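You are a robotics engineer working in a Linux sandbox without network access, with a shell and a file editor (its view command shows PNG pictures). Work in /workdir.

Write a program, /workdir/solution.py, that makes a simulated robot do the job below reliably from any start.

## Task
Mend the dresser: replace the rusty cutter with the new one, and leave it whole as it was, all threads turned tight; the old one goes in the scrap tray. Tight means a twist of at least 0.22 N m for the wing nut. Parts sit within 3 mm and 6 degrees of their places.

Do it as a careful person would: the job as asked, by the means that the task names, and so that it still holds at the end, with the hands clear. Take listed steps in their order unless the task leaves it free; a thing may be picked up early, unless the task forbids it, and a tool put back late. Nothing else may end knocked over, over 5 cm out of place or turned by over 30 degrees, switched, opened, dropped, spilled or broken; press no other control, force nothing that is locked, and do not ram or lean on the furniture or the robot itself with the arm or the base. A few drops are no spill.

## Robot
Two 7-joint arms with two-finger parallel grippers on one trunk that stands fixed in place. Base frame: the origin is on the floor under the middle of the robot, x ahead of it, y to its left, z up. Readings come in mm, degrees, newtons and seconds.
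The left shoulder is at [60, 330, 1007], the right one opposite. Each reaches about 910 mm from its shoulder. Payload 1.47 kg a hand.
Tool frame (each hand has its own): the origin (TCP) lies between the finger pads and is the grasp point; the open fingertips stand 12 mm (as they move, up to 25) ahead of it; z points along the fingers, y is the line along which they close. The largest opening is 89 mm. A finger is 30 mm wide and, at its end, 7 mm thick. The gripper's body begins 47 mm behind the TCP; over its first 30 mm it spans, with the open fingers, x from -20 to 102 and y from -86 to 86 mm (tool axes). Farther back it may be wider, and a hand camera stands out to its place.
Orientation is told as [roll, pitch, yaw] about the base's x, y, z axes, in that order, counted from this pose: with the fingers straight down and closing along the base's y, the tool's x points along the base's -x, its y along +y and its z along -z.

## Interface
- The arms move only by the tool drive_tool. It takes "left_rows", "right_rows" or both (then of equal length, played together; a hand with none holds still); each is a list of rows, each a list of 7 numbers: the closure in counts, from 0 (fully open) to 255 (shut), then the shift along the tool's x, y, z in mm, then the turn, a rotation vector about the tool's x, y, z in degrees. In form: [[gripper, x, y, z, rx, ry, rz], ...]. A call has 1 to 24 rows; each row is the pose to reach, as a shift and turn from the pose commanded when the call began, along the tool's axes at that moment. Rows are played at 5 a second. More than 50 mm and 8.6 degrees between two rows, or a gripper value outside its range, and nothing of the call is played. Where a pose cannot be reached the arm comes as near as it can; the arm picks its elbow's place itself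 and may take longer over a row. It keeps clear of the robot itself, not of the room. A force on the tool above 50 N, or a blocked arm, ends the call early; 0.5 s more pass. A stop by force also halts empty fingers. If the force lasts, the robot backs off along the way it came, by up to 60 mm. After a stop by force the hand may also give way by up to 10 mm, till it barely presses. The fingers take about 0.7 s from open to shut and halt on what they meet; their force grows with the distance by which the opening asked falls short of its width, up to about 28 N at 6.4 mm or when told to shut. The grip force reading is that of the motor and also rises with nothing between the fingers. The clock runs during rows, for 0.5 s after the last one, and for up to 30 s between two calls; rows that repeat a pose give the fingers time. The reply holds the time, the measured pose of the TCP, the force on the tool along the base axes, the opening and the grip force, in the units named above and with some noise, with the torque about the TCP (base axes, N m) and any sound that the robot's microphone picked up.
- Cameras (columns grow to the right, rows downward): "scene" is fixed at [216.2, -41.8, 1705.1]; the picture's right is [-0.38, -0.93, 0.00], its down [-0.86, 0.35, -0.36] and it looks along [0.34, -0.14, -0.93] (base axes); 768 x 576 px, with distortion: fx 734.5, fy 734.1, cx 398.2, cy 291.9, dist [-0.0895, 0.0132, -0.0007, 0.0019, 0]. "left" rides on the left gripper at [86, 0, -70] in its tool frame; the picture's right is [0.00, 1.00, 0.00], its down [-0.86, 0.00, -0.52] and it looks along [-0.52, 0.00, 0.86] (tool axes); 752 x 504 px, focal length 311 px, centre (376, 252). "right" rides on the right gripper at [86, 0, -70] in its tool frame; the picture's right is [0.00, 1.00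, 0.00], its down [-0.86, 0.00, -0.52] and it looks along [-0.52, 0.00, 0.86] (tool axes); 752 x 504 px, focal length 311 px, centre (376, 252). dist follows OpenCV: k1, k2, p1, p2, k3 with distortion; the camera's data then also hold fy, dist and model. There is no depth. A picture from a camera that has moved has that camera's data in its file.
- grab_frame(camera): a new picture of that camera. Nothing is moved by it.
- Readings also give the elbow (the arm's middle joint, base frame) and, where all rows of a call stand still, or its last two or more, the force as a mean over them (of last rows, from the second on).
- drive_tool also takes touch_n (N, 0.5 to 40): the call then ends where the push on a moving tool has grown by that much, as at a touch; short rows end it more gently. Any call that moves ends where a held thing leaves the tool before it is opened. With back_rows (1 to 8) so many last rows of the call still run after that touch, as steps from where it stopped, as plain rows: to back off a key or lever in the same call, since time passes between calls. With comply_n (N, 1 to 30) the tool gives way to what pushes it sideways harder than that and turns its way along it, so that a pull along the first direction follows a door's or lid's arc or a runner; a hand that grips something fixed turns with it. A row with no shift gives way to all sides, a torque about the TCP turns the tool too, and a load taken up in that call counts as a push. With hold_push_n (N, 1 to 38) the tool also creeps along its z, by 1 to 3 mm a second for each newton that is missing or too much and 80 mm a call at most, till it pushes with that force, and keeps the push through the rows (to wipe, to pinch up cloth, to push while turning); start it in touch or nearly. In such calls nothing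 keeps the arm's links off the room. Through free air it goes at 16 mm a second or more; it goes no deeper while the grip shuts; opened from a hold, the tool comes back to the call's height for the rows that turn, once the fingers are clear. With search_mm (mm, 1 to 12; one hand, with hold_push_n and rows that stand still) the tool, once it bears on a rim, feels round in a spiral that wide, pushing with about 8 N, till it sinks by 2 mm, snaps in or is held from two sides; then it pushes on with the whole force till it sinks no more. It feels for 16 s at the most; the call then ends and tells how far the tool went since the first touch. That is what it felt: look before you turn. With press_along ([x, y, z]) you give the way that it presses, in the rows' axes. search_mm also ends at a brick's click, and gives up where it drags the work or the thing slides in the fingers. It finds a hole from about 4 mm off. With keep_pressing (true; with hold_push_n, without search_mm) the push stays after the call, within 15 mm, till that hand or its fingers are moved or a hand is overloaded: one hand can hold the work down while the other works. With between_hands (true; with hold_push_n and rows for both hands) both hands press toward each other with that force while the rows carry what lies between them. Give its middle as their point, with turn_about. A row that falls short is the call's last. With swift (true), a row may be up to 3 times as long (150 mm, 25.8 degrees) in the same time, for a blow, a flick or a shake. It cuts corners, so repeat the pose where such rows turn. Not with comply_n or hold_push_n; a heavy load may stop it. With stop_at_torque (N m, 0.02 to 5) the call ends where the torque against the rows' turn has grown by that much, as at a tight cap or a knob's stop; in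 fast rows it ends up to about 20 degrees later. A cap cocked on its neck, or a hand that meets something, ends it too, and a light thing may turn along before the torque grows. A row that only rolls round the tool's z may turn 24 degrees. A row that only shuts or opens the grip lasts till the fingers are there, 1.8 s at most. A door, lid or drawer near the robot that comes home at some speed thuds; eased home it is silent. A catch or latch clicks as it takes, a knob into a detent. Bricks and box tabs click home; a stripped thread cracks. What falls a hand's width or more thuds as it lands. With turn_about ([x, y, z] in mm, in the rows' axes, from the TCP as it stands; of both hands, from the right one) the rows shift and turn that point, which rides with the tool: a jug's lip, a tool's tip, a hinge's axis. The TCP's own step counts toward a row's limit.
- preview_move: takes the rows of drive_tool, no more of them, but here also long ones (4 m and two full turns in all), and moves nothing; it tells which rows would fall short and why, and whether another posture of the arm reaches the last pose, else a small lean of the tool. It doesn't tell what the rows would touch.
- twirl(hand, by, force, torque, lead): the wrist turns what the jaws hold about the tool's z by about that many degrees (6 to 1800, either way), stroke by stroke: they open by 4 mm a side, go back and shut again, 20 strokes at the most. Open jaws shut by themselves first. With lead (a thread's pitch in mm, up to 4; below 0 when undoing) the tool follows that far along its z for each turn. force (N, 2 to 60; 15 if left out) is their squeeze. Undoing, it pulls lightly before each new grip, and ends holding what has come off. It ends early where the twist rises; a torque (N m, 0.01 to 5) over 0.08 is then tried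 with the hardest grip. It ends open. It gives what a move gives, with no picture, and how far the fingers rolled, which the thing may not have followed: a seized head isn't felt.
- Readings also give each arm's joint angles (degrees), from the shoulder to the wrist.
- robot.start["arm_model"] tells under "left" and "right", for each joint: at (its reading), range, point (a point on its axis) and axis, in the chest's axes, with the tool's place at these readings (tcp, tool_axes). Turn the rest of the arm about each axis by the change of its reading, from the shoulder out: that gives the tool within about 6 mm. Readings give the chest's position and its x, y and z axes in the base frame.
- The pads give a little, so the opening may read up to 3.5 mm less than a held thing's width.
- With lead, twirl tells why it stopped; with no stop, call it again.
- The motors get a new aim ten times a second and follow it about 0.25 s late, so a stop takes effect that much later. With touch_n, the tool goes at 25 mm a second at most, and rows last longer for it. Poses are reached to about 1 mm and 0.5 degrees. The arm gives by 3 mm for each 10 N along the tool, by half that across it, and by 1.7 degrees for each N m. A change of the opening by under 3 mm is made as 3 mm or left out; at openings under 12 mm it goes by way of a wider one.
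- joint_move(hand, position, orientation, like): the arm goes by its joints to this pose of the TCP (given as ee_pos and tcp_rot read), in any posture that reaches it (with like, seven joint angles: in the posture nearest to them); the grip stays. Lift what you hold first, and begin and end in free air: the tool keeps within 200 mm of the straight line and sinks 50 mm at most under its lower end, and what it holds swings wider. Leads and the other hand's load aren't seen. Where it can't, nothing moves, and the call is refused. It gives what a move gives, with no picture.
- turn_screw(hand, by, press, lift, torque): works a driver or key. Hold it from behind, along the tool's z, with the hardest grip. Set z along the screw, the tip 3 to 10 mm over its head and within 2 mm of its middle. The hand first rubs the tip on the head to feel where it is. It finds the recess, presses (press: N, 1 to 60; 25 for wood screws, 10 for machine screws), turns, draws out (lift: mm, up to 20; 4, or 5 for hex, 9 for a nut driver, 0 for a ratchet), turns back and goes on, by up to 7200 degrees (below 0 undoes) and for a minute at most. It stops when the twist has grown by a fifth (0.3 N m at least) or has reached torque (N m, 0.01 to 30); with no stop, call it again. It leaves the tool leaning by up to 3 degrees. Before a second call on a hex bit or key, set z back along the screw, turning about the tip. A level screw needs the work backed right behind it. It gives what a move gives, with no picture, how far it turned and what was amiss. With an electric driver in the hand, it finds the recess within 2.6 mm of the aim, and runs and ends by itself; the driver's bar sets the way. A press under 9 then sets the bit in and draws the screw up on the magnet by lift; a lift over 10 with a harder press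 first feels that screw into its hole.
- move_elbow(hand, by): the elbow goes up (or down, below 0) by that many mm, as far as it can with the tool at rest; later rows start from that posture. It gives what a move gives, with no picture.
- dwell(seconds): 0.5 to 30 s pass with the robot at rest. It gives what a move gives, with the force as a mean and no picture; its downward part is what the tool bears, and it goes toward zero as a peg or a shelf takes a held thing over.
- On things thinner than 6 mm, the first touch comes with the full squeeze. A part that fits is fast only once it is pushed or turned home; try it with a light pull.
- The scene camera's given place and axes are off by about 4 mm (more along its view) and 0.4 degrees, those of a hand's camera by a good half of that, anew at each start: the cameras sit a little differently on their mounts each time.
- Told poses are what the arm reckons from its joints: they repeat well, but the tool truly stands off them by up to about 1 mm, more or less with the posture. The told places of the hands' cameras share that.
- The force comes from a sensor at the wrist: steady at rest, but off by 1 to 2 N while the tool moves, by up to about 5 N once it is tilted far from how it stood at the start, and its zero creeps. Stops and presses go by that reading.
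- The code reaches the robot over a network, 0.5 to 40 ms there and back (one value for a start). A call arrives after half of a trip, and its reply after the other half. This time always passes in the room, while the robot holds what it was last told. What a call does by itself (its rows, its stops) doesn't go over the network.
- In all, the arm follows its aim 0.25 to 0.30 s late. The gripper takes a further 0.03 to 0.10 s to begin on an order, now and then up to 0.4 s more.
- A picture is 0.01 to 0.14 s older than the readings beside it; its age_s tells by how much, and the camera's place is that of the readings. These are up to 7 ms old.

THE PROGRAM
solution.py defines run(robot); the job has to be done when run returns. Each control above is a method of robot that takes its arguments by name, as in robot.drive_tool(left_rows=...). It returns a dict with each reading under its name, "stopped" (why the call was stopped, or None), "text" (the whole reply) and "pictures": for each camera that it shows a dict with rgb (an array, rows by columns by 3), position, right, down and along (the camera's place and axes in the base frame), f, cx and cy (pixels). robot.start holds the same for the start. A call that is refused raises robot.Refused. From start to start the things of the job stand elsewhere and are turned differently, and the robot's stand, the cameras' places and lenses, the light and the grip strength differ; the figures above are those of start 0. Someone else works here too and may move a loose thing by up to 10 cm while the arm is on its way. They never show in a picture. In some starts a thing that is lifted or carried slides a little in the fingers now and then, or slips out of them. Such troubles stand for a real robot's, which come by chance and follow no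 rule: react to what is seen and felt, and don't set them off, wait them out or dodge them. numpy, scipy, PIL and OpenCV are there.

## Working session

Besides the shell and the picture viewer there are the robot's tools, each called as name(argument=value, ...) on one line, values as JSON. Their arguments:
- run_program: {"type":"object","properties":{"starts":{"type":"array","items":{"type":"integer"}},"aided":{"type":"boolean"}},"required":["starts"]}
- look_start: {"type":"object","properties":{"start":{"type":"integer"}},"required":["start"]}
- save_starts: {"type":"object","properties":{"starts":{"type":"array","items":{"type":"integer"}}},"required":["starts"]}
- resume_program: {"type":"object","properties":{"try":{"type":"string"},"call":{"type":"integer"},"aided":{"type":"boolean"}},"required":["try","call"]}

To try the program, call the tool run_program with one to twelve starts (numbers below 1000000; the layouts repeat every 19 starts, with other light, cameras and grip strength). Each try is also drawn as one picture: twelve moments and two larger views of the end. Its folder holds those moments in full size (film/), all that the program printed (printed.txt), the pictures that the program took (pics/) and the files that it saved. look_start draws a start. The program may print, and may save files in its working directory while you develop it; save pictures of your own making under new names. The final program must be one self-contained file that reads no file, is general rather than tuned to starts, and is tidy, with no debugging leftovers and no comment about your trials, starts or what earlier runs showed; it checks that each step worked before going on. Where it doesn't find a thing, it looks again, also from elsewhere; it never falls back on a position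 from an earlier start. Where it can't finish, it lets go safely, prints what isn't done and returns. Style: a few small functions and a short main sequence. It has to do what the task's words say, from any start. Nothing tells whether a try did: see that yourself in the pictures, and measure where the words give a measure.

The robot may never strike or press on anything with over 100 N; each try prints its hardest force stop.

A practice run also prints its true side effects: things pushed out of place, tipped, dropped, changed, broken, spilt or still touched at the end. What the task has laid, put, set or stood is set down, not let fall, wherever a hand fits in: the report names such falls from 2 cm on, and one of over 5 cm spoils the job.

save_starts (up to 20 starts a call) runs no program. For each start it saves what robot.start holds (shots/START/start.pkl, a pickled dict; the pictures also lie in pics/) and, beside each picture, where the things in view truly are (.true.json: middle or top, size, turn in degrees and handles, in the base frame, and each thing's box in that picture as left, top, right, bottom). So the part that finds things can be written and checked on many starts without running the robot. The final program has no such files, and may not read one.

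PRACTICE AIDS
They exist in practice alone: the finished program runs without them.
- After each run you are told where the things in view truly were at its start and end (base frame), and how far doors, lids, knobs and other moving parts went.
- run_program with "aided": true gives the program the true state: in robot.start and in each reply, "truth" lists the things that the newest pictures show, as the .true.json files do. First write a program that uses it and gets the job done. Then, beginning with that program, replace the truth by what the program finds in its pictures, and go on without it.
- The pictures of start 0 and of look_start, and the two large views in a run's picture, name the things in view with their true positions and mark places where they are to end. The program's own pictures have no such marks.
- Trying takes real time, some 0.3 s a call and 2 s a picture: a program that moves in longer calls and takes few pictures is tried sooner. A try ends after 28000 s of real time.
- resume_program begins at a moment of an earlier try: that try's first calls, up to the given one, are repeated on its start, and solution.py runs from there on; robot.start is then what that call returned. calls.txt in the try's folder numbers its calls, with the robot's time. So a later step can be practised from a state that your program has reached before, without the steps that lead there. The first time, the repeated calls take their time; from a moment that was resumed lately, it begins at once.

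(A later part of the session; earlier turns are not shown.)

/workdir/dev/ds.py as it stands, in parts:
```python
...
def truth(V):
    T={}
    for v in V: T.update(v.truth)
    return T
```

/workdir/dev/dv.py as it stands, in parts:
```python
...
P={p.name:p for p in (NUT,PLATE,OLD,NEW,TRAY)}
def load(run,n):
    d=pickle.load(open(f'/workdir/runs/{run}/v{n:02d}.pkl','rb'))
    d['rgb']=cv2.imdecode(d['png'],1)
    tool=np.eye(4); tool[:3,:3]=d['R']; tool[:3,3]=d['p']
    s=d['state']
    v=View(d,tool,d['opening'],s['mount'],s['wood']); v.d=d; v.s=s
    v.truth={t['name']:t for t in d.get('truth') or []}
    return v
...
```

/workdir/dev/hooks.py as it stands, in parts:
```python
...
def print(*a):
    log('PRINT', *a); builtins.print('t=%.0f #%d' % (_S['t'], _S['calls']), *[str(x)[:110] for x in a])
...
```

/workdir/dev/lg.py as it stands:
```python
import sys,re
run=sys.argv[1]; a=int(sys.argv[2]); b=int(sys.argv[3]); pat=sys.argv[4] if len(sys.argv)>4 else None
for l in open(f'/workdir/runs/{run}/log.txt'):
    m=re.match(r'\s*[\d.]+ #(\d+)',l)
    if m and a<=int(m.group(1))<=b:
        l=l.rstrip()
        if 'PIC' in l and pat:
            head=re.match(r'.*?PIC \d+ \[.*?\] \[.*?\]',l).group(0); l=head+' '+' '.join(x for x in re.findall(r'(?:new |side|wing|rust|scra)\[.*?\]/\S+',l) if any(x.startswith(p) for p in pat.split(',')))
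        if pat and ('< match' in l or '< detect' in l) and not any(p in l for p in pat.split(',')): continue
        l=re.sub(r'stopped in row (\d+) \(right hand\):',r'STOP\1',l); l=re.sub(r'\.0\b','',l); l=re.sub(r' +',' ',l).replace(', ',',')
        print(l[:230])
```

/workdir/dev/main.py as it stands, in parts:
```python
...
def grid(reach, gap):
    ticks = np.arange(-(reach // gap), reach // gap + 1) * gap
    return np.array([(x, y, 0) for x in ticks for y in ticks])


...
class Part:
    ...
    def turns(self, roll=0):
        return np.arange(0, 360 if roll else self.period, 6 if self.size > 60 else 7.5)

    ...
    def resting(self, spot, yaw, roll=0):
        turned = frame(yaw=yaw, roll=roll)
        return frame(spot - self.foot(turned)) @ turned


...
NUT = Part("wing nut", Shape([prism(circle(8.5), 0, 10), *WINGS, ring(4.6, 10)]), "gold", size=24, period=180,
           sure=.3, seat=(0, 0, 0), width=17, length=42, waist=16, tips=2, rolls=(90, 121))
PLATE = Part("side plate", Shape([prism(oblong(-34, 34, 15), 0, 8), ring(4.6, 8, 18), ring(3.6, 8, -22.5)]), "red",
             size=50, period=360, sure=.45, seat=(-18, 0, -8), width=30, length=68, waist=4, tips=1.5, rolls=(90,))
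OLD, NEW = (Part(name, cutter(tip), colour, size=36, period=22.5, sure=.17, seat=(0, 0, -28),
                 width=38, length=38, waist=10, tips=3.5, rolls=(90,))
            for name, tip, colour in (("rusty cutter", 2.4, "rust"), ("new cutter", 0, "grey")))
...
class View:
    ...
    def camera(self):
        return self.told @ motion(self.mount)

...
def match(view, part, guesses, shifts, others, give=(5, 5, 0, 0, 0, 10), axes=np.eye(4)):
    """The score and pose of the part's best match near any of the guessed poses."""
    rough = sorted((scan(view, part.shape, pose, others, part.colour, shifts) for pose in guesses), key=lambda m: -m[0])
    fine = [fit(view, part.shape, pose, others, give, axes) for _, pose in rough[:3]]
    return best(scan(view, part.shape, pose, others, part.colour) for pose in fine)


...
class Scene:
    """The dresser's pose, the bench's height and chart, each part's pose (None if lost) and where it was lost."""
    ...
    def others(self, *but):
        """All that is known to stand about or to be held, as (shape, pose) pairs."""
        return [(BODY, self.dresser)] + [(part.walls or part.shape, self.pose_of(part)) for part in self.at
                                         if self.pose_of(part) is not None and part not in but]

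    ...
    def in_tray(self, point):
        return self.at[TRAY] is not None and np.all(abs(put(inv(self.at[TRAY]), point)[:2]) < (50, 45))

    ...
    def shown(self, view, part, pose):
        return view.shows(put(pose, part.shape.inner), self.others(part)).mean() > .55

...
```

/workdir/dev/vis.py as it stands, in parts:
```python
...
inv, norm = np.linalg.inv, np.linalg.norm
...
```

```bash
                   for n in range(0, len(poses), 24))

    def line(self, goal, pace, **how):
        return self.follow(steps(self.aim, goal, pace), **how)

    def meets(self, goal, pace, push):
        """Go straight to the goal; tells whether something stood in the way, that is, was touched there twice."""
        for attempt in range(5):
            start = self.aim
            if not self.line(goal, pace, touch_n=push):
                return False
            if attempt and apart(start, self.aim) < 1.5:
                break
        return True

    def roll(self, by, rise=0., pace=22, rests=0, **how):
        move = np.array([0, 0, -rise, 0, 0, -by])
        return self.play([*np.linspace(0 * move, move, int(abs(by) // pace) + 2)[1:], *[move] * rests], **how)

    def travel(self, goal):
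        orientation = Rotation.from_matrix((goal @ UNTURNED)[:3, :3]).as_euler("xyz", degrees=True)
        try:
            self.reply = self.robot.joint_move(hand=self.side, position=goal[:3, 3].tolist(),
                                               orientation=orientation.tolist(), like=list(map(float, posture(goal))))
        except self.robot.Refused:
            self.line(goal, 25)
        self.aim = goal if norm(between(self.tool, goal)) < 4 else self.tool
        self.check()

    def jaws(self, opening):
        closure = float(np.clip(255 * (1 - opening / 88.8), 0, 255))
        if closure != self.closure:
            self.closure, self.part = closure, None
            self.play(np.zeros((2, 6)))


E
cat > p2.py <<'E'
# ---------------------------------------------------------------- what is known of the bench

class Scene:
    """The dresser's pose, the bench's height and chart, each part's pose (None if lost) and where it was lost."""

    def __init__(self, hand):
        self.hand, self.dresser, self.chart = hand, None, None
        self.at, self.lost, self.snags = {}, {}, []

    @property
    def level(self):
        return self.dresser[2, 3] - STAND

    def pose_of(self, part):
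        return self.hand.aim @ self.hand.grasp if part is self.hand.part else self.at[part]

    def others(self, *but):
        """All that is known to stand about or to be held, as (shape, pose) pairs."""
        return [(BODY, self.dresser)] + [(part.walls or part.shape, self.pose_of(part)) for part in self.at
                                         if self.pose_of(part) is not None and part not in but]

    def seat(self, part):
        return self.dresser @ frame(part.seat)

    def on_stud(self, part):
        if part is TRAY or self.pose_of(part) is None:
            return False
        x, y, z = put(inv(self.dresser) @ self.pose_of(part), [-part.seat[0], 0, 0])
        return np.hypot(x, y) < 4 and z < STUD_TOP - 1

    def in_tray(self, point):
        return self.at[TRAY] is not None and np.all(abs(put(inv(self.at[TRAY]), point)[:2]) < (50, 45))

    def across(self):
        """The two tool poses at the stud that grip across the dresser; screwing on turns from the first to the other."""
        return sorted((self.dresser @ frame(yaw=yaw) @ DOWN for yaw in (0, 180)), key=wrist)

    def lose(self, part):
        self.lost[part], self.at[part] = part.foot(self.pose_of(part)), None

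    # ---- finding

    def align(self, view):
        """Take the dresser's place anew from a close view, since the arm's reckoning varies with its posture."""
        others = self.others()[1:]
        _, pose = scan(view, BODY, self.dresser, others, shifts=grid(3, .5))
        pose = fit(view, BODY, pose, others, (2, 2, 0, 0, 0, .3))
        if scan(view, BODY, pose, others)[0] > .68:
            self.dresser = pose

    def shown(self, view, part, pose):
        return view.shows(put(pose, part.shape.inner), self.others(part)).mean() > .55

    def match_near(self, view, part, spot):
        """The part's best match near a spot on the bench; one that was lost may have fallen on its side."""
        spot = np.r_[spot[:2], self.level + TRAY_FLOOR * (part is not TRAY and self.in_tray(spot))]
        shifts = grid(.3 * part.size, max(1, part.size / 40))
        return best(match(view, part, [part.resting(spot, yaw, roll) for yaw in part.turns(roll)], shifts,
                          self.others(part)) for roll in (0, *part.rolls * (part in self.lost)))

    def match_on_stud(self, view, part):
        place = frame((*part.seat[:2], THREAD_TOP if part is NUT else part.seat[2]))
        guesses = [self.dresser @ frame(yaw=yaw) @ place for yaw in part.turns()]
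        return match(view, part, guesses, grid(2, 1), self.others(part))

    def detect(self, view, part):
        """The part's best match anywhere in the view."""
        size = .85 * part.size * view.lens[0, 0] / (view.camera[2, 3] - self.level)
        pixels = blobs(view.colour(part.colour) * view.uncovered(self.others(part)), size)
        spots = [view.on_level(pixel, self.level + part.shape.middle[2]) for pixel in pixels]
        spots = [spot for spot in spots if self.chart.room(self.chart.open, spot) > 5]
        found = [self.match_near(view, part, spot) for spot in spots[:4]]
        found = [(score, pose) for score, pose in found if score > 0 and self.shown(view, part, pose)
                 and self.chart.room(self.chart.open, pose[:3, 3]) > 5]
        if part.seat and part in self.lost:
            found.append(self.match_on_stud(view, part))
        return best(found)

    def track(self, view, part):
        """The part's best match near its known pose."""
        pose = self.at[part]
        if part in self.lost:
            return self.match_near(view, part, part.foot(pose))
        guesses = [part.resting(part.foot(pose), yaw_of(pose) + yaw, part.roll(pose)) for yaw in (-7.5, 0, 7.5)]
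        return match(view, part, guesses, grid(5, 1), self.others(part))

    def observe(self, view=None, parts=None):
        """Bring the places of the parts (of all loose ones, if none are named) up to date; gives those seen."""
        view, seen = view or self.hand.look(), []
        for part in [p for p in self.at if not self.on_stud(p) and p is not self.hand.part] if parts is None else parts:
            if self.at[part] is not None:
                if not self.shown(view, part, self.at[part]):
                    continue
                score, pose = self.track(view, part)
                if score < part.sure:
                    self.lose(part)
            if self.at[part] is None:
                score, pose = self.detect(view, part)
            if score >= part.sure:
                self.at[part] = pose
                seen.append(part)
        return seen

    # ---- planning

    def clearance(self, points, part):
        """Each point's distance from all that is known but that part."""
        return np.min([shape.distance(put(inv(pose), points)) for shape, pose in self.others(part)], 0)

    def spots(self, gap):
        """Places on the bench round the dresser, with each one's distance from anything but the held part."""
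        spots = put(self.dresser @ frame((-60, 0, -STAND)), grid(160, gap))
        rooms = [self.clearance(spots + [0, 0, 5], self.hand.part), self.chart.room(self.chart.bare, spots)]
        return spots, np.min(rooms + [norm((spots - snag[:3, 3])[:, :2], axis=1) for snag in self.snags], 0)

    def free_spot(self):
        """A place on the bare bench well away from everything, near the dresser and the robot if possible."""
        spots, room = self.spots(10)
        near, far = norm(spots - self.dresser[:3, 3], axis=1), norm(spots[:, :2] - SHOULDER, axis=1)
        return spots[np.argmax(room.clip(max=75) - .08 * near - .1 * far - (far - 640).clip(min=0))]

    def merit(self, tool, opening, part):
        """How well the hand fits in at that pose: below 0 where it would meet something, or did so before."""
        if not reachable(tool):
            return -99
        points = put(tool, hand_points(round(opening)))
        hard = self.clearance(points, part).min()
        soft = (self.chart.room(self.chart.open, points) + .25 * (points[:, 2] - self.level)).min()
        snags = sum(norm(between(snag, tool)[[0, 1, 5]]) < 20 for snag in self.snags)
        turn = abs(wrist(tool) - wrist(self.hand.aim))
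        return min(hard, soft, 10) - 1 + min(soft, 30) / 30 - 10 * snags - turn / 300

    def choose_grip(self, part, pose):
        """The tool pose, the opening to come down with, the width between the pads and whether it suits mounting."""
        options, lies = [], part.roll(pose)
        for yaw in (90, 270) if lies else range(0, 360, 15 if part.width == part.length else 90):
            width = part.length if yaw % 180 else part.width
            direct = width == part.width and not lies
            tool = frame(part.foot(pose), yaw_of(pose) + yaw) @ DOWN
            tool = raised(tool, (part.tips if direct else 1.5) + tip_reach(width))
            for opening in (width + 16, width + 6):
                merit = self.merit(tool, opening, part)
                merit += (merit > 0) * (10 * direct + (opening - width) / 4)
                options.append((merit, (tool, opening, width, direct)))
        return max(options, key=lambda option: option[0])[1]

    def placing(self, spot, yaws=range(0, 360, 15)):
        """The roomiest tool pose, with any of these yaws to the dresser, that has the held part rest on the spot."""
        hand = self.hand
        tools = [frame(spot, yaw_of(self.dresser) + yaw) @ DOWN for yaw in yaws]
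        tools = [frame(spot - hand.part.foot(tool @ hand.grasp)) @ tool for tool in tools]
        return max(tools, key=lambda tool: self.merit(tool, hand.opening + 12, hand.part))

    def headroom(self, tool, margin):
        """The lowest pose over that one at which the hand and its load keep that far from everything."""
        part, grasp = self.hand.part, self.hand.grasp
        load = put(grasp, np.vstack([part.shape.edges[::2, 0], part.shape.inner]))
        points = np.vstack([hand_points(round(self.hand.opening)), load])
        tool = raised(tool, self.level + LOW - part.foot(tool @ grasp)[2])
        while (gap := self.clearance(put(tool, points), part).min()) < margin:
            tool = raised(tool, max(2, margin - gap))
        return tool

    def route(self, goal):
        """The poses by which to reach the goal: near anything bulky, the hand turns at the end that has more room."""
        start = self.hand.aim
        here, there = self.chart.room(self.chart.open, [start[:3, 3], goal[:3, 3]])
        tight, roomy = (start, goal) if here < there else (goal, start)
        return [frame(roomy[:3, 3] - tight[:3, 3]) @ tight, goal] if min(here, there) < 70 else [goal]

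    def low_way(self, goal, margin):
        """Rows of poses that bring the held part over the goal as low as the things on the way allow."""
        way = [frame(self.hand.aim[:3, 3], yaw_of(self.hand.aim)) @ DOWN]
        for end in self.route(goal):
            start, turn = way[-1], wrist(way[-1]) - wrist(end)
            turn += wrap(yaw_of(end) - yaw_of(start) - turn)
            shares = np.linspace(0, 1, int(max(apart(start, end), abs(turn)) / 6) + 2)[1:]
            way += [frame((start + (end - start) * s)[:3, 3], yaw_of(start) + turn * s) @ DOWN for s in shares]
        heights = ndimage.maximum_filter1d([self.headroom(tool, margin)[2, 3] for tool in way], 3)
        way = [raised(tool, height - tool[2, 3]) for tool, height in zip(way, heights)]
        return [pose for start, end in zip([self.hand.aim] + way, way) for pose in steps(start, end, 10)]


# ---------------------------------------------------------------- handling

HOVER, LOW, MARGIN = 135, 36, 12  # over the bench: the empty TCP, a carried part; and that part's distance from things
LEAN_BACK, LEAN_OVER = -58, 30    # how far the tool can lean either way with its fingertips on the bench


def leaning(part, pose, lean):
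    """The tool pose that grips a fallen part by a corner of the fingertips, swung with it to that lean."""
    waist = put(pose, (0, 0, part.waist))
    depth = min(waist[2] - part.foot(pose)[2] - 1.2, 7)
    corner = frame(pitch=lean - LEAN_BACK) @ frame((.4 * depth, 0, -depth), pitch=LEAN_BACK)
    return frame(waist, yaw_of(pose) + 90) @ corner @ DOWN @ frame((15, 0, -tip_reach(part.length)))


class Handler(Scene):
    """Moves the hand about the scene, and the parts with it."""

    def rise(self, pace=20):
        height = self.level + HOVER - self.hand.aim[2, 3]
        if height > 6:
            self.hand.line(raised(self.hand.aim, height), pace)

    def go(self, tool, height=HOVER):
        """Travel to that height over a pose."""
        self.rise()
        for goal in self.route(raised(tool, self.level + height - tool[2, 3])):
            if norm(between(self.hand.aim, goal)) > .5:
                self.hand.travel(goal)

    def carry(self, tool):
        """Bring the held part over a pose, low and slowly; after a touch, go on higher up."""
        hand = self.hand
        for margin in (MARGIN, 2 * MARGIN, 4 * MARGIN):
            hand.line(self.headroom(hand.aim, margin), 5)
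            if not hand.follow(self.low_way(tool, margin), touch_n=6):
                return
        raise Setback(f"something is in the way of the {hand.part.name}")

    def snagged(self):
        self.snags.append(self.hand.aim)
        return Setback("something is under the hand")

    def lower(self, goal):
        if self.hand.meets(goal, 5, push=6):
            raise self.snagged()

    def locate(self, part):
        """The part's pose; if that is not known, look for it from several sides, first where it was lost."""
        last = self.lost.get(part, self.dresser[:3, 3])
        spots = self.dresser[:3, 3] - (55, 0, 0) + grid(110, 110) * (.5, 1, 1)
        for spot in sorted(spots, key=lambda spot: norm(spot - last))[:6]:
            for side in sorted(self.across(), key=lambda side: abs(wrist(side) - wrist(self.hand.aim))):
                tool = frame(spot, yaw_of(side)) @ DOWN @ frame((40, 0, 0))
                if self.at[part] is None and reachable(tool):
                    self.go(tool, 210)
                    self.hand.jaws(0 if self.hand.part else 89)
                    self.observe()
        if self.at[part] is None:
            raise Setback(f"the {part.name} is not in sight")
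        return self.at[part]

    def approach(self, part, move):
        """Move up to the part's pose till it is seen to stay put."""
        for _ in range(5):
            pose = self.locate(part)
            move(pose)
            if self.on_stud(part) or part in self.observe() and apart(self.at[part], pose) < 12:
                return self.at[part]
        raise Setback(f"the {part.name} does not stay in sight")

    def grip(self, part, width):
        hand, pose = self.hand, self.at[part]
        if not self.on_stud(part):
            self.observe(parts=[part])
            if self.at[part] is None or apart(self.at[part], pose) > 4:
                raise Setback(f"the {part.name} is no longer between the fingers")
        hand.jaws(0)
        if not -4 < hand.opening - width < 3:
            hand.jaws(max(width, hand.opening) + 12)
            self.lose(part)
            raise Setback(f"the fingers did not close on the {part.name}")
        hand.part, hand.grasp = part, inv(hand.aim) @ self.at[part]
        self.lost.pop(part, None)

    def let_go(self, margin):
        hand = self.hand
        self.at[hand.part] = self.pose_of(hand.part)
        hand.jaws(hand.opening + 2 * margin)

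    def take(self, part):
        """Grip a part where it is; tells whether the grip suits mounting."""
        pose = self.approach(part, lambda pose: self.go(self.choose_grip(part, pose)[0]))
        tool, opening, width, direct = self.choose_grip(part, pose)
        self.go(tool)
        self.hand.jaws(opening)
        self.lower(tool)
        self.grip(part, width)
        return direct

    def touch_down(self, tool):
        """Lower the held part till it rests, which is early if it has slid in the fingers, and let go."""
        hand = self.hand
        if not hand.meets(raised(tool, -6), 2, push=3) or hand.aim[2, 3] - tool[2, 3] > 14:
            raise self.snagged()
        self.let_go(6)

    def set_down(self, spot, **how):
        """Set the held part down there and see where it is."""
        part, tool = self.hand.part, self.placing(spot, **how)
        self.carry(tool)
        self.touch_down(tool)
        self.at[part] = part.resting(spot, yaw_of(self.at[part]), part.roll(self.at[part]))
        self.rise()
        self.observe()
        return self.locate(part)

    def lay_for_righting(self):
        """Lay the held, fallen part down with its foot to the left, where the hand has room to lean both ways."""
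        hand, part = self.hand, self.hand.part
        roll = part.roll(self.pose_of(part))

        def merit(spot):
            back, over = (leaning(part, part.resting(spot, 0, roll), lean) for lean in (LEAN_BACK, LEAN_OVER))
            return min(self.merit(tool, part.length + 12, part) for tool in (back, raised(over, 10)))

        spots, room = self.spots(15)
        yaw = yaw_of(hand.aim) - yaw_of(self.pose_of(part)) - yaw_of(self.dresser)
        return self.set_down(max(spots[np.argsort(-room)[:120]], key=merit), yaws=[yaw])

    def stand_up(self, part):
        """Grip the fallen part with the tool leaning back, swing it over till it is nearly upright and set it down."""
        hand, pose = self.hand, self.lay_for_righting()
        if not part.roll(pose) or abs(yaw_of(pose)) > 25:
            return
        back, over = (leaning(part, pose, lean) for lean in (LEAN_BACK, min(LEAN_OVER, part.roll(pose) - 78)))
        hand.jaws(part.length + 14)
        hand.line(raised(back, 60), 15)
        self.lower(back)
        self.grip(part, part.length)
        over = raised(over, self.level - part.foot(over @ hand.grasp)[2])
        hand.line(raised(back, LOW), 5)
        hand.line(raised(over, LOW), 5)
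        self.touch_down(over)
        self.lose(part)
        self.straighten()
        self.observe()

    def straighten(self):
        """Lift the empty hand clear and set its fingers straight down."""
        self.rise(10)
        upright = frame(self.hand.aim[:3, 3], yaw_of(self.hand.aim)) @ DOWN
        if norm(between(self.hand.aim, upright)) > 3:
            self.hand.line(upright, 10)

    def recover(self):
        """After a setback: set down what is held, and lift the empty hand clear."""
        hand = self.hand
        if self.chart is None:
            return
        if hand.part and hand.opening < 5:
            self.lose(hand.part)
            hand.jaws(30)
        elif hand.part and self.on_stud(hand.part):
            self.let_go(8)
        elif hand.part:
            self.set_down(self.free_spot())
        self.straighten()


# ---------------------------------------------------------------- the job

LOOKOUTS = [[(440, -230, 200), (520, -300, 270), (520, -60, 90)], [(400, -60, 200), (560, -130, 270), (500, 60, 110)],
            [(380, -350, 200), (560, -380, 280), (600, -200, 80)]]
LOOKOUT_HEIGHT = 1090
TIGHT = .55  # N m


class Job(Handler):
    def __init__(self, robot):
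        super().__init__(Hand(robot, "right"))
        self.idle = Hand(robot, "left")

    # ---- surveying

    def overlook(self):
        """Find the dresser from high up; gives the views that were taken."""
        hand = self.hand
        self.idle.line(frame((330, 380, LOOKOUT_HEIGHT + 30)) @ UNTURNED, 35)
        hand.jaws(89)
        hand.line(frame((400, -230, LOOKOUT_HEIGHT + 10), yaw_of(hand.aim)) @ DOWN, 35)
        for lookouts in LOOKOUTS:
            views = []
            for x, y, yaw in lookouts:
                hand.travel(frame((x, y, LOOKOUT_HEIGHT), yaw) @ DOWN)
                views.append(hand.look())
            score, pose = guess_dresser(views)
            if score > .7:
                self.dresser, seen = calibrate(views, pose, 50)
                if len(seen) >= 2:
                    return views
        raise Setback("the dresser is not in sight")

    def feel_bench(self):
        """The height at which the shut fingers touch the bare bench."""
        hand, spot = self.hand, frame(self.free_spot(), yaw_of(self.across()[0])) @ DOWN
        self.go(spot)
        hand.jaws(0)
        self.lower(raised(spot, 55))
        if not hand.meets(spot, 1.5, push=3) or abs(hand.tool[2, 3] - tip_reach(0) - self.level) > 15:
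            raise self.snagged()
        level = hand.tool[2, 3] - tip_reach(0)
        self.rise()
        hand.jaws(89)
        return level

    def survey(self):
        """Find the dresser, feel the bench's height, measure both from close by and find the loose things."""
        views, close = self.overlook(), []
        self.chart, self.at = Chart(views, raised(self.dresser, -STAND)[:3, 3]), {TRAY: None, NEW: None}
        self.dresser = raised(self.dresser, self.feel_bench() - self.level)
        for tool in self.across():
            self.go(tool, STAND + 58)
            close.append(self.hand.look())
        self.dresser, seen = calibrate(views + close, self.dresser, .1)
        if not all(view in seen for view in close):
            raise Setback("the dresser's head is not clear from close by")
        self.chart = Chart(views, raised(self.dresser, -STAND)[:3, 3])
        self.at.update({part: self.seat(part) for part in (NUT, PLATE, OLD)})
        for view in views[::-1]:
            self.observe(view, [part for part in (TRAY, NEW) if self.at[part] is None])
        for part in (TRAY, NEW):
            self.locate(part)

    # ---- taking apart

    def reach_nut(self):
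        """Bring the open fingers down beside the nut on the stud; gives the hand's turn from its first pose across."""
        first = self.across()[0]
        turned = (yaw_of(first) - yaw_of(self.at[NUT]) + 12) % 180 - 12
        tool = raised(first @ frame(yaw=turned), self.at[NUT][2, 3] - first[2, 3] + 2.5 + tip_reach(NUT.width))
        self.go(tool)
        self.hand.jaws(NUT.length + 12)
        self.lower(tool)
        return turned

    def comes_free(self):
        """Whether the gripped nut follows a light pull."""
        start = self.hand.tool[2, 3]
        self.hand.roll(0, rise=3, rests=3)
        free = self.hand.tool[2, 3] - start > 1.5
        self.hand.roll(0, rise=-3)
        return free

    def unscrew(self):
        hand, turn = self.hand, self.reach_nut()
        for _ in range(20):
            self.grip(NUT, NUT.width)
            hand.roll(turn, PITCH * turn / 360)
            if self.pose_of(NUT)[2, 3] - self.dresser[2, 3] > THREAD_TOP - 2 and self.comes_free():
                return
            self.let_go(18)
            turn = 180
            hand.roll(-turn)
        raise Setback("the wing nut does not come off")

    def lay_aside(self, part):
        if part.foot(self.locate(part))[2] < self.level + 1:
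            return
        if part is NUT and self.on_stud(NUT):
            self.unscrew()
        else:
            self.take(part)
        self.set_down(self.free_spot())

    def scrap(self):
        self.locate(TRAY)
        if not self.in_tray(OLD.foot(self.locate(OLD))):
            self.take(OLD)
            tray = self.approach(TRAY, lambda pose: self.carry(self.placing(put(pose, (0, 0, TRAY_FLOOR)))))
            if not self.in_tray(OLD.foot(self.set_down(put(tray, (0, 0, TRAY_FLOOR))))):
                raise Setback("the rusty cutter is not in the tray")

    # ---- putting together

    def take_to_mount(self, part):
        """Grip a part in the way that suits mounting, first moving it or standing it up if need be."""
        for _ in range(4):
            if self.take(part):
                return
            if part.roll(self.pose_of(part)):
                self.stand_up(part)
            else:
                self.set_down(self.free_spot())
        raise Setback(f"the {part.name} cannot be gripped upright")

    def sight_held(self):
        """See how the part sits in the fingers, and where the dresser is from here."""
        part, view = self.hand.part, self.hand.look()
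        pose, pads = view.tool @ self.hand.grasp, view.tool @ frame((0, 0, 20))
        guesses = [pads @ frame((0, 0, slide), pitch=pitch) @ inv(pads) @ pose @ frame(yaw=yaw)
                   for slide, pitch in ((0, 0), (0, 5), (0, -5), (0, 10), (0, -10), (5, 0), (-5, 0), (10, 0))
                   for yaw in ((0,) if part is PLATE else (-7.5, 0, 7.5))]
        shifts = grid(9, 1) * (1, .25, 1) @ view.tool[:3, :3].T
        score, pose = match(view, part, guesses, shifts, (), (3, 1, 3, .5, 4, 6), view.tool)
        if score < part.sure:
            raise Setback(f"the {part.name} sits askew in the fingers")
        self.hand.grasp = inv(view.tool) @ pose
        self.align(view)

    def over_stud(self, part, height, twist=0.):
        """The tool pose that holds the part upright over the stud, its foot at that height in the dresser's frame."""
        spin = wrap(yaw_of(self.across()[0]) - yaw_of(self.dresser @ inv(self.hand.grasp)))
        spin = round(spin / part.period) * part.period
        return self.dresser @ frame(yaw=twist) @ frame((*part.seat[:2], height), spin) @ inv(self.hand.grasp)

    def line_up(self, part):
        """Bring the held part in line just over the stud, by sight."""
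        for _ in range(4):
            self.sight_held()
            goal = self.over_stud(part, STUD_TOP + MARGIN)
            if apart(self.hand.aim, goal) < 5:
                return
            self.hand.line(goal, 5)

    def thread_on(self, part, depth):
        """Lower the held part over the stud till its foot rests at that height in the dresser's frame."""
        hand = self.hand
        self.carry(self.over_stud(part, 0))
        for twist in (0, 1.5, -1.5, 0):
            self.line_up(part)
            hand.line(self.over_stud(part, STUD_TOP + 4, twist), 4)
            goal = self.over_stud(part, depth, twist)
            hand.line(raised(goal, -3), 2, touch_n=6)
            if hand.tool[2, 3] - goal[2, 3] > 3:
                hand.play(np.zeros((4, 6)), hold_push_n=8, search_mm=4)
            if hand.tool[2, 3] - goal[2, 3] < 3:
                return
            hand.line(raised(hand.aim, STUD_TOP + MARGIN - depth + goal[2, 3] - hand.aim[2, 3]), 4)
        raise Setback(f"the {part.name} does not go onto the stud")

    def seated(self, part, height):
        """Whether a picture from above shows the part on the stud at that height, within 2 mm and 4 degrees."""
        view = self.hand.look()
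        if part is not NUT:
            self.align(view)
        guesses = [self.dresser @ frame((*part.seat[:2], height), yaw) for yaw in part.turns()]
        score, pose = match(view, part, guesses, grid(2, 1), self.others(part))
        self.lose(part)
        if score < part.sure:
            return False
        self.at[part], off = pose, between(self.seat(part), pose)
        return norm(off[:2]) < 2 and (part is not PLATE or abs(off[5]) < 4)

    def mount(self, part):
        depth = THREAD_TOP if part is NUT else part.seat[2]
        self.locate(part)
        if self.on_stud(part):
            self.go(self.across()[0])
            if part is NUT or self.seated(part, depth):
                return
        self.take_to_mount(part)
        self.thread_on(part, depth)
        self.let_go(8)
        self.rise(10)
        if not self.seated(part, depth):
            raise Setback(f"the {part.name} does not sit in its place")

    def tighten(self, turn):
        """Turn the gripped nut on by that much; tells whether it got tight on the way."""
        hand, end = self.hand, yaw_of(self.hand.aim) - turn
        while turn > 1:
            room = self.pose_of(NUT)[2, 3] - self.dresser[2, 3]
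            if hand.roll(-turn, -min(PITCH * turn / 360, room), pace=12, stop_at_torque=.15):
                for _ in range(14):
                    hand.roll(-4, pace=2, rests=3)
                    if hand.reading("moment")[2] > TIGHT:
                        return True
            turn = wrap(yaw_of(hand.aim) - end - 90) + 90
        return False

    def screw_on(self):
        self.mount(NUT)
        turn = 180 - self.reach_nut()
        for _ in range(20):
            self.grip(NUT, NUT.width)
            tight = self.tighten(turn)
            self.let_go(18)
            if tight:
                self.rise(10)
                if not self.seated(NUT, 0):
                    raise Setback("the wing nut is not down on the plate")
                return
            turn = 180
            self.hand.roll(turn)
        raise Setback("the wing nut does not get tight")


def persist(job, step):
    """Try a step, again after each setback; tells whether it worked."""
    for attempt in range(7):
        try:
            if attempt:
                job.recover()
            step()
            return True
        except (Setback, job.hand.robot.Refused) as trouble:
            print("Setback:", trouble)
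    return False


def run(robot):
    job = Job(robot)
    plan = [("find the dresser, the new cutter and the tray", job.survey),
            ("take the wing nut off", lambda: job.lay_aside(NUT)),
            ("take the side plate off", lambda: job.lay_aside(PLATE)),
            ("put the rusty cutter in the scrap tray", job.scrap),
            ("fit the new cutter", lambda: job.mount(NEW)),
            ("put the side plate back", lambda: job.mount(PLATE)),
            ("screw the wing nut on tight", job.screw_on),
            ("see that the rusty cutter is still in the tray", job.scrap)]
    for index, (_, step) in enumerate(plan):
        if not persist(job, step):
            persist(job, job.recover)
            print("Not done:", "; ".join(name for name, _ in plan[index:]))
            return
    print("The dresser is mended.")
E
cat p1.py p2.py > main.py; rm p1.py p2.py; python3 -c "import main"; wc -l main.py; awk 'length>120{print FILENAME": "FNR": "length}' main.py
python3 - <<'E'
import re
s=open('hooks.py').read()
s=s.replace("@ DOWN)[:3, :3], opening","@ UNTURNED)[:3, :3], opening").replace("level=j.level,","level=None if j.dresser is None else j.level,").replace("grasp=j.grasp","grasp=j.hand.grasp").replace("between(DOWN, self.grasp)","between(DOWN, self.hand.grasp)")
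s=s.replace("'survey feel_bench take set_down unscrew scrap thread_on screw_on recover mount stand_up lay_aside'","'survey feel_bench take set_down unscrew scrap thread_on screw_on recover mount stand_up lay_aside carry touch_down'")
s=s.replace("np.arccos(min(1, abs(x[2, 2])))","np.arccos(np.clip(x[2, 2], -1, 1))")
open('hooks.py','w').write(s)
E
```

```text
1137 main.py
main.py: 563: 121
```

```bash
cd /workdir/dev; nproc; cat > t2.py <<'E'
from dv import *
import glob,types,random,sys
from multiprocessing import Pool
def scene(v):
    h=types.SimpleNamespace(part=None); sc=Scene(h); sc.dresser=v.s['dresser']; sc.at={P[k]:p for k,p in v.s['at'].items()}
    if v.s['held']:
        h.part=P[v.s['held']]; h.aim=v.tool; h.grasp=v.s['grasp']; sc.at[h.part]=None
    return sc
def one(a):
    run,n=a; v=load(run,n); out=[]
    if v.s['dresser'] is None or len(v.s['at'])<5-(v.s['held'] is not None): return out
    sc=scene(v)
    for part in (NUT,PLATE,OLD,NEW):
        t=v.truth.get(part.name)
        if not t or t['centre'][2]>785 or part is sc.hand.part: continue
        c=np.array(t['centre'],float); spot=np.r_[c[:2]+np.random.uniform(-3,3,2),sc.level+4*sc.in_tray(c)]
        if not sc.shown(v,part,part.resting(spot,t['yaw'])): continue
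        shifts=grid(.3*part.size,max(1,part.size/40)); r=[]
        for roll in (0,*part.rolls):
            s,p=match(v,part,[part.resting(spot,y,roll) for y in part.turns(roll)],shifts,sc.others(part)); r.append(round(float(s),2))
        out.append((part.name,t['tilt'],run,n,int(np.linalg.norm(c-v.camera[:3,3])),r))
    return out
if __name__=='__main__':
    cv2.setNumThreads(1)
    jobs=[(f.split('/')[-2],int(f.split('/v')[-1][:-4])) for pat in sys.argv[2:] for f in glob.glob(f'/workdir/runs/{pat}/v*.pkl')]
    random.seed(1); random.shuffle(jobs); jobs=jobs[:int(sys.argv[1])]
    with Pool(4) as p: res=[x for o in p.map(one,jobs,4) for x in o]
    pickle.dump(res,open('/tmp/res.pkl','wb'))
    for name in P:
        up=[r for r in res if r[0]==name and r[1] in (0,180)]
        if not up: continue
        s=np.array([r[5][0] for r in up]); d=np.array([r[5][0]-max(r[5][1:]) for r in up])
        print(name,len(up),'upright score pct',np.percentile(s,[0,2,10,50]).round(2),'margin pct',np.percentile(d,[0,2,10,50]).round(2),[r[2:] for r in sorted(up,key=lambda r:r[5][0]-max(r[5][1:]))[:4]])
        ly=sorted([r for r in res if r[0]==name and r[1] not in (0,180)],key=lambda r:r[4])
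        for r in ly[::max(1,len(ly)//24)]: print('   ',r[1:])
E
time timeout 560 python3 t2.py 300 '019_*' '018_*'
```

```text
2
wing nut 136 upright score pct [0.   0.44 0.61 0.69] margin pct [0.   0.17 0.32 0.54] [('019_start0', 28, 209, [0.0, 0.0, 0.0]), ('019_start0', 21, 317, [0.69, 0.37, 0.58]), ('018_start19', 17, 227, [0.74, 0.33, 0.58]), ('019_start15', 62, 225, [0.72, 0.28, 0.54])]
    (121, '019_start2', 33, 102, [0.15, 0.25, 0.7])
    (121, '019_start2', 59, 208, [0.19, 0.29, 0.75])
    (121, '019_start2', 85, 209, [0.17, 0.35, 0.77])
    (121, '019_start2', 65, 209, [0.2, 0.33, 0.76])
    (121, '019_start2', 95, 209, [0.16, 0.37, 0.76])
    (121, '019_start2', 61, 217, [0.11, 0.32, 0.71])
    (121, '019_start2', 62, 250, [0.11, 0.32, 0.7])
    (121, '019_start2', 86, 251, [0.11, 0.34, 0.71])
    (121, '019_start2', 88, 261, [0.18, 0.3, 0.73])
    (121, '019_start2', 80, 267, [0.11, 0.35, 0.69])
    (121, '019_start2', 56, 271, [0.1, 0.27, 0.7])
    (121, '019_start2', 24, 281, [0.19, 0.26, 0.67])
    (90, '019_start9', 69, 281, [0.19, 0.68, 0.41])
    (90, '019_start9', 83, 281, [0.2, 0.69, 0.42])
    (90, '019_start9', 73, 281, [0.23, 0.68, 0.45])
    (121, '019_start2', 79, 282, [0.18, 0.34, 0.66])
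    (90, '019_start9', 75, 285, [0.29, 0.6, 0.44])
    (121, '019_start2', 30, 289, [0.15, 0.47, 0.67])
    (121, '019_start2', 27, 289, [0.22, 0.4, 0.7])
    (90, '019_start9', 87, 299, [0.27, 0.5, 0.35])
    (121, '019_start2', 76, 322, [0.11, 0.4, 0.66])
    (90, '019_start9', 70, 325, [0.11, 0.47, 0.41])
    (90, '019_start9', 86, 329, [0.06, 0.42, 0.36])
    (90, '019_start9', 78, 342, [0.08, 0.36, 0.31])
    (121, '019_start2', 31, 346, [0.16, 0.23, 0.62])
    (90, '019_start9', 60, 396, [0.03, 0.24, 0.15])
    (90, '019_start9', 80, 396, [0.0, 0.24, 0.08])
    (90, '019_start9', 82, 400, [0.03, 0.15, 0.12])
    (90, '019_start9', 62, 400, [0.0, 0.17, 0.12])
    (90, '019_start9', 92, 400, [0.0, 0.17, 0.11])
    (90, '019_start9', 68, 485, [0.0, 0.0, 0.07])
side plate 163 upright score pct [0.12 0.6  0.73 0.87] margin pct [0.12 0.19 0.38 0.67] [('019_start9', 87, 390, [0.12, 0.0]), ('019_start9', 70, 260, [0.69, 0.53]), ('019_start9', 78, 298, [0.63, 0.45]), ('019_start9', 86, 274, [0.59, 0.4])]
rusty cutter 28 upright score pct [0.24 0.25 0.31 0.42] margin pct [-0.43 -0.18  0.11  0.24] [('018_start19', 12, 280, [0.25, 0.68]), ('018_start19', 21, 289, [0.36, 0.32]), ('018_start17', 17, 289, [0.24, 0.13]), ('018_start6', 17, 275, [0.36, 0.25])]
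new cutter 128 upright score pct [0.   0.   0.15 0.4 ] margin pct [-0.1  -0.06  0.    0.24] [('019_start9', 73, 368, [0.0, 0.1]), ('019_start9', 70, 274, [0.0, 0.08]), ('019_start9', 69, 368, [0.0, 0.07]), ('019_start9', 75, 378, [0.0, 0.06])]
    (25, '019_start0', 28, 202, [0.25, 0.21])
    (25, '019_start0', 30, 208, [0.0, 0.12])
    (25, '019_start0', 29, 208, [0.0, 0.07])
    (24, '019_start0', 35, 208, [0.05, 0.2])
real	9m5.202s
user	17m31.911s
sys	0m14.772s
```

```bash
cd /workdir/dev; sed -i 's|"""The two tool poses at the stud that grip across the dresser; screwing on turns from the first to the other."""|"""The two tool poses at the stud that grip across the dresser; screwing on turns from the first one."""|' main.py; cat main.py hooks.py > ../solution.py
```

```text
(no output)
```

run_program(starts=[23,22], aided=true)

```text
start 23: the program ran to its end; ended at 613 s after 315 calls; force stops 0; side effects: none; picture: runs/021_start23/film.png
truly, at the start (base frame, mm): new cutter middle [345.0, -265.0, 770.0], turned 177.0 degrees; side plate middle [510.0, -130.0, 828.0], turned -90.0 degrees; wing nut middle [510.0, -148.0, 842.0], turned -90.0 degrees; rusty cutter middle [510.0, -148.0, 814.0], turned -90.0 degrees; scrap tray top [525.0, -265.0, 764.0], turned -172.0 degrees; leaflet middle [762.0, -104.0, 893.0], turned -89.0 degrees; scrap tray middle [525.0, -265.0, 774.0], turned -172.0 degrees; microfibre cloth middle [521.0, 279.0, 763.0], its own corners [[347.0, 440.0, 763.0], [362.0, 116.0, 764.0], [685.0, 125.0, 763.0], [670.0, 448.0, 765.0]], 100% lying open
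truly, at the end (base frame, mm): new cutter middle [345.0, -265.0, 770.0], turned 177.0 degrees; side plate middle [379.0, 2.0, 764.0], turned -75.0 degrees; wing nut middle [408.0, -97.0, 770.0], turned 119.0 degrees; rusty cutter middle [359.0, -139.0, 770.0], turned -60.0 degrees; scrap tray top [525.0, -265.0, 764.0], turned -172.0 degrees; scrap tray middle [525.0, -265.0, 774.0], turned -172.0 degrees; leaflet middle [762.0, -104.0, 893.0], turned -89.0 degrees; microfibre cloth middle [521.0, 279.0, 763.0], its own corners [[347.0, 440.0, 763.0], [362.0, 116.0, 764.0], [685.0, 125.0, 763.0], [670.0, 448.0, 765.0]], 100% lying open
t=250 #126 Setback: the scrap tray does not stay in sight
t=307 #156 Setback: the scrap tray does not stay in sight
t=364 #186 Setback: the scrap tray does not stay in sight
t=422 #216 Setback: the scrap tray does not stay in sight
t=479 #246 Setback: the scrap tray does not stay in sight
t=536 #277 Setback: the scrap tray does not stay in sight
t=594 #307 Setback: the scrap tray does not stay in sight
t=613 #315 Not done: put the rusty cutter in the scrap tray; fit the new cutter; put the side plate back; screw the wing nut on tig

start 22: the program ran to its end; ended at 508 s after 237 calls; force stops 0; side effects: none; picture: runs/021_start22/film.png
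truly, at the start (base frame, mm): new cutter middle [493.0, -265.0, 770.0], turned 41.0 degrees; side plate middle [610.0, -180.0, 828.0], turned -90.0 degrees; wing nut middle [610.0, -198.0, 842.0], turned -90.0 degrees; rusty cutter middle [610.0, -198.0, 814.0], turned -90.0 degrees; scrap tray top [649.0, -292.0, 764.0], turned 89.0 degrees; scrap tray middle [649.0, -292.0, 774.0], turned 89.0 degrees; microfibre cloth middle [621.0, 229.0, 763.0], its own corners [[447.0, 390.0, 763.0], [462.0, 66.0, 764.0], [785.0, 75.0, 763.0], [770.0, 398.0, 765.0]], 100% lying open
truly, at the end (base frame, mm): new cutter middle [610.0, -198.0, 814.0], turned -90.0 degrees; side plate middle [610.0, -180.0, 828.0], turned -90.0 degrees; wing nut middle [610.0, -198.0, 842.0], turned 43.0 degrees; rusty cutter middle [649.0, -294.0, 774.0], turned 22.0 degrees; scrap tray top [649.0, -292.0, 764.0], turned 89.0 degrees; scrap tray middle [649.0, -292.0, 774.0], turned 89.0 degrees; leaflet middle [822.0, -177.0, 893.0], turned -92.0 degrees; microfibre cloth middle [621.0, 229.0, 763.0], its own corners [[447.0, 390.0, 763.0], [462.0, 66.0, 764.0], [785.0, 75.0, 763.0], [770.0, 398.0, 765.0]], 100% lying open
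t=294 #138 Setback: something is under the hand
t=508 #237 The dresser is mended.
```

```bash
cd /workdir/dev; python3 lg.py 021_start23 104 120 scra | cut -c1-190; echo; python3 lg.py 021_start22 128 146 new | cut -c1-190; python3 dv.py 021_start23 1 12 13
```

```text
 214.4 #104 . drive [379.4,2.9,786.8] [0,0,-75.2] F [0.1,-0.1,0] M 0 o 41.7 el -120
 216.2 #105 . drive [379.7,2.8,896.4] [0.2,0,-75.2] F [0.1,-0.2,0] M -0.01 o 41.7 el -162
 216.2 #106 PIC 7 [379.7,2.8,896.4] [0.2,0,-75.2] scra[525,-265,774]/-172/0
 216.2 #106 < match . scrap tray = (0.74,<[ 522. -264. 760.7] y10.8 t0>)
 216.2 #106 < set_down = <[378.1 3.7 760.7] y-75.2 t0>
 216.2 #106 > scrap .
 216.2 #106 > take . rusty cutter
 216.2 #106 < choose_grip . rusty cutter <[ 509.1 -147.4 804.7] y-90.1 t0> = (<[ 509.1 -147.4 832.4] y89.9 t180>,54,38,True)
 219.4 #107 . joint [509.8,-148.5,896.1] [-0.1,0.2,-90.3] F [0.4,-0.3,-0.3] M 0.01 o 41.7 el -143
 219.4 #107 < choose_grip . rusty cutter <[ 509.1 -147.4 804.7] y-90.1 t0> = (<[ 509.1 -147.4 832.4] y89.9 t180>,54,38,True)
 220.8 #108 . drive [509.3,-147.3,896.1] [-0.1,0,-90.2] F [0.1,-0.1,0.2] M -0.01 o 53.6 el -142
 224 #109 . drive {'touch_n': 6} [509,-147.7,832] [-0.2,-0.1,-90.1] F [0,-0.3,0.1] M 0.01 o 53.6 el -128
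 225.4 #110 . drive [509.7,-147.8,832.5] [0.2,-0.1,-90.2] F [2.7,-1,-0.2] M -0.01 o 37.6 el -128
 225.4 #110 < take = True
 225.4 #110 > carry . <[ 522. -264. 792.4] y104.9 t180>
 228.6 #111 . drive [508.7,-147.1,887.4] [0,-0.1,-90.2] F [0.1,-0.1,-1] M 0 o 37.6 el -140
 235.9 #112 . drive {'touch_n': 6} [519.1,-237,830.3] [-0.1,0.1,-78.6] F [0.3,-0.2,-0.8] M 0 o 37.6 el -156
 237.7 #113 . drive {'touch_n': 6} [522.1,-263.9,824.6] [-0.2,0.2,-75.4] F [0.2,0,-1.2] M 0 o 37.6 el -162
 237.7 #114 PIC 8 [522.1,-263.9,824.6] [-0.2,0.2,-75.4] scra[525,-265,774]/-172/0
 237.7 #114 > carry . <[ 522. -264. 792.4] y104.9 t180>
 238.8 #115 . drive [522.1,-263.8,824.6] [-0.2,0.2,-75.4] F [0.1,-0.1,-1.1] M 0 o 37.6 el -162
 240.9 #116 . drive {'touch_n': 6} [522.1,-263.8,824.6] [-0.2,0.2,-75.4] F [0.1,-0.2,-1.1] M 0 o 37.6 el -162
 240.9 #117 PIC 9 [522.1,-263.8,824.6] [-0.2,0.2,-75.4] scra[525,-265,774]/-172/0
 240.9 #117 > carry . <[ 522. -264. 792.4] y104.9 t180>
 242 #118 . drive [522.1,-263.8,824.6] [-0.2,0.2,-75.4] F [-0.2,-0.1,-1.1] M 0 o 37.6 el -162
 244 #119 . drive {'touch_n': 6} [522.1,-263.8,824.6] [-0.2,0.2,-75.4] F [0,-0.2,-1.2] M 0 o 37.6 el -162
 244 #120 PIC 10 [522.1,-263.8,824.6] [-0.2,0.2,-75.4] scra[525,-265,774]/-172/0
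 244 #120 > carry . <[ 522. -264. 792.4] y104.9 t180>

 277.2 #128 . drive {'touch_n': 6} [610.8,-198.4,832.4] [0,0.9,-98.4] F [-0.5,0.6,1.9] M 0 o 37.1 el -222
 278 #129 . drive {'touch_n': 6} [610.8,-198.3,832.3] [0,0.9,-98.4] F [-2.4,0.4,5.9] M -0.02 o 37.1 el -222
 279.6 #130 . drive [610.7,-198.4,832.3] [0,0.9,-98.4] F [0,0.6,-0.2] M 0 o 53.7 el -222
 281.5 #131 . drive [609.8,-197.8,895.5] [0,0.9,-98.4] F [-0.3,0.3,0] M -0.01 o 53.7 el -233
 281.5 #132 PIC 13 [609.8,-197.8,895.5] [0,0.9,-98.4] new [610,-198,814]/-90/0
 281.5 #132 < match . new cutter = (0.27,<[ 611.4 -198.2 804.1] y-88.1 t0>)
 281.5 #132 < seated . new cutter -28 = True
 281.5 #132 > mount . side plate
 281.5 #132 > take . side plate
 281.5 #132 < choose_grip . side plate <[469.8 -10.7 760.1] y-75.4 t0> = (<[469.8 -10.7 786.4] y104.6 t180>,46,30,True)
 284.2 #133 . joint [469.8,-10.1,895.2] [0.2,0.2,-75.5] F [-0.1,0.5,-0.3] M 0 o 53.7 el -128
 284.2 #134 PIC 14 [469.8,-10.1,895.2] [0.2,0.2,-75.5] new [610,-198,814]/-90/0
 284.2 #134 < choose_grip . side plate <[470.4 -9.2 760.1] y-74.9 t0> = (<[470.4 -9.2 786.4] y105.1 t180>,46,30,True)
 286 #135 . joint [470.4,-8.8,894.9] [0.1,0.2,-75] F [0,0.4,0] M -0.01 o 53.7 el -127
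 287.2 #136 . drive [470.4,-8.9,894.9] [0.1,0.2,-75] F [0,0.4,-0.1] M 0 o 46.2 el -127
 292.4 #137 . drive {'touch_n': 6} [471,-9.9,791.4] [0.1,0.2,-75] F [-0.4,0.5,1.3] M 0.01 o 46.2 el -96 STOP22 the force on the tool changed by as much as was asked; the commanded pose now l
 293.6 #138 . drive {'touch_n': 6} [470.6,-9.6,791.4] [0,0.2,-75] F [0.1,0.6,0.6] M 0.01 o 46.2 el -96 STOP2 the force on the tool changed by as much as was asked; the commanded pose now lie
 293.6 #138 PRINT Setback: something is under the hand
 293.6 #138 > recover .
 296.3 #139 . drive [470.4,-9.5,895.1] [0.1,0.2,-75] F [-0.3,0.5,0.2] M -0.01 o 46.2 el -130
 296.3 #139 > mount . side plate
 296.3 #139 > take . side plate
 296.3 #139 < choose_grip . side plate <[470.4 -9.2 760.1] y-74.9 t0> = (<[470.4 -9.2 786.4] y-74.9 t180>,46,30,True)
 300.6 #140 . joint [470.7,-9.3,895.4] [-0.1,0,104.9] F [-0.1,0.5,0] M 0 o 46.2 el -120
 300.6 #141 PIC 15 [470.7,-9.3,895.4] [-0.1,0,104.9] new [610,-198,814]/-90/0
 300.6 #141 < choose_grip . side plate <[445.2 -61.7 760.1] y-73.6 t0> = (<[445.2 -61.7 786.4] y-73.6 t180>,46,30,True)
 305.8 #142 . joint [445.2,-61.4,895.2] [-0.1,-0.1,106.1] F [-0.6,0.1,0.2] M -0.01 o 46.2 el -138
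 305.8 #143 PIC 16 [445.2,-61.4,895.2] [-0.1,-0.1,106.1] new [610,-198,814]/-90/0
 305.8 #143 < choose_grip . side plate <[445. -61.7 760.1] y-73.8 t0> = (<[445. -61.7 786.4] y-73.8 t180>,46,30,True)
 313.9 #144 . drive {'touch_n': 6} [445.3,-62,786.5] [0.1,0.1,106.1] F [-0.3,0.5,0.3] M -0.01 o 46.2 el -104
 313.9 #145 PIC 17 [445.3,-62,786.5] [0.1,0.1,106.1] new [610,-198,814]/-90/0
 318.1 #146 . drive [445.2,-62,786.9] [0,0,106.1] F [-0.5,0.4,0.5] M 0 o 29.9 el -104
 318.1 #146 < take = True
 318.1 #146 > thread_on . side plate -8
 318.1 #146 > carry . <[ 611. -181.2 858.4] y-90.3 t180>
```

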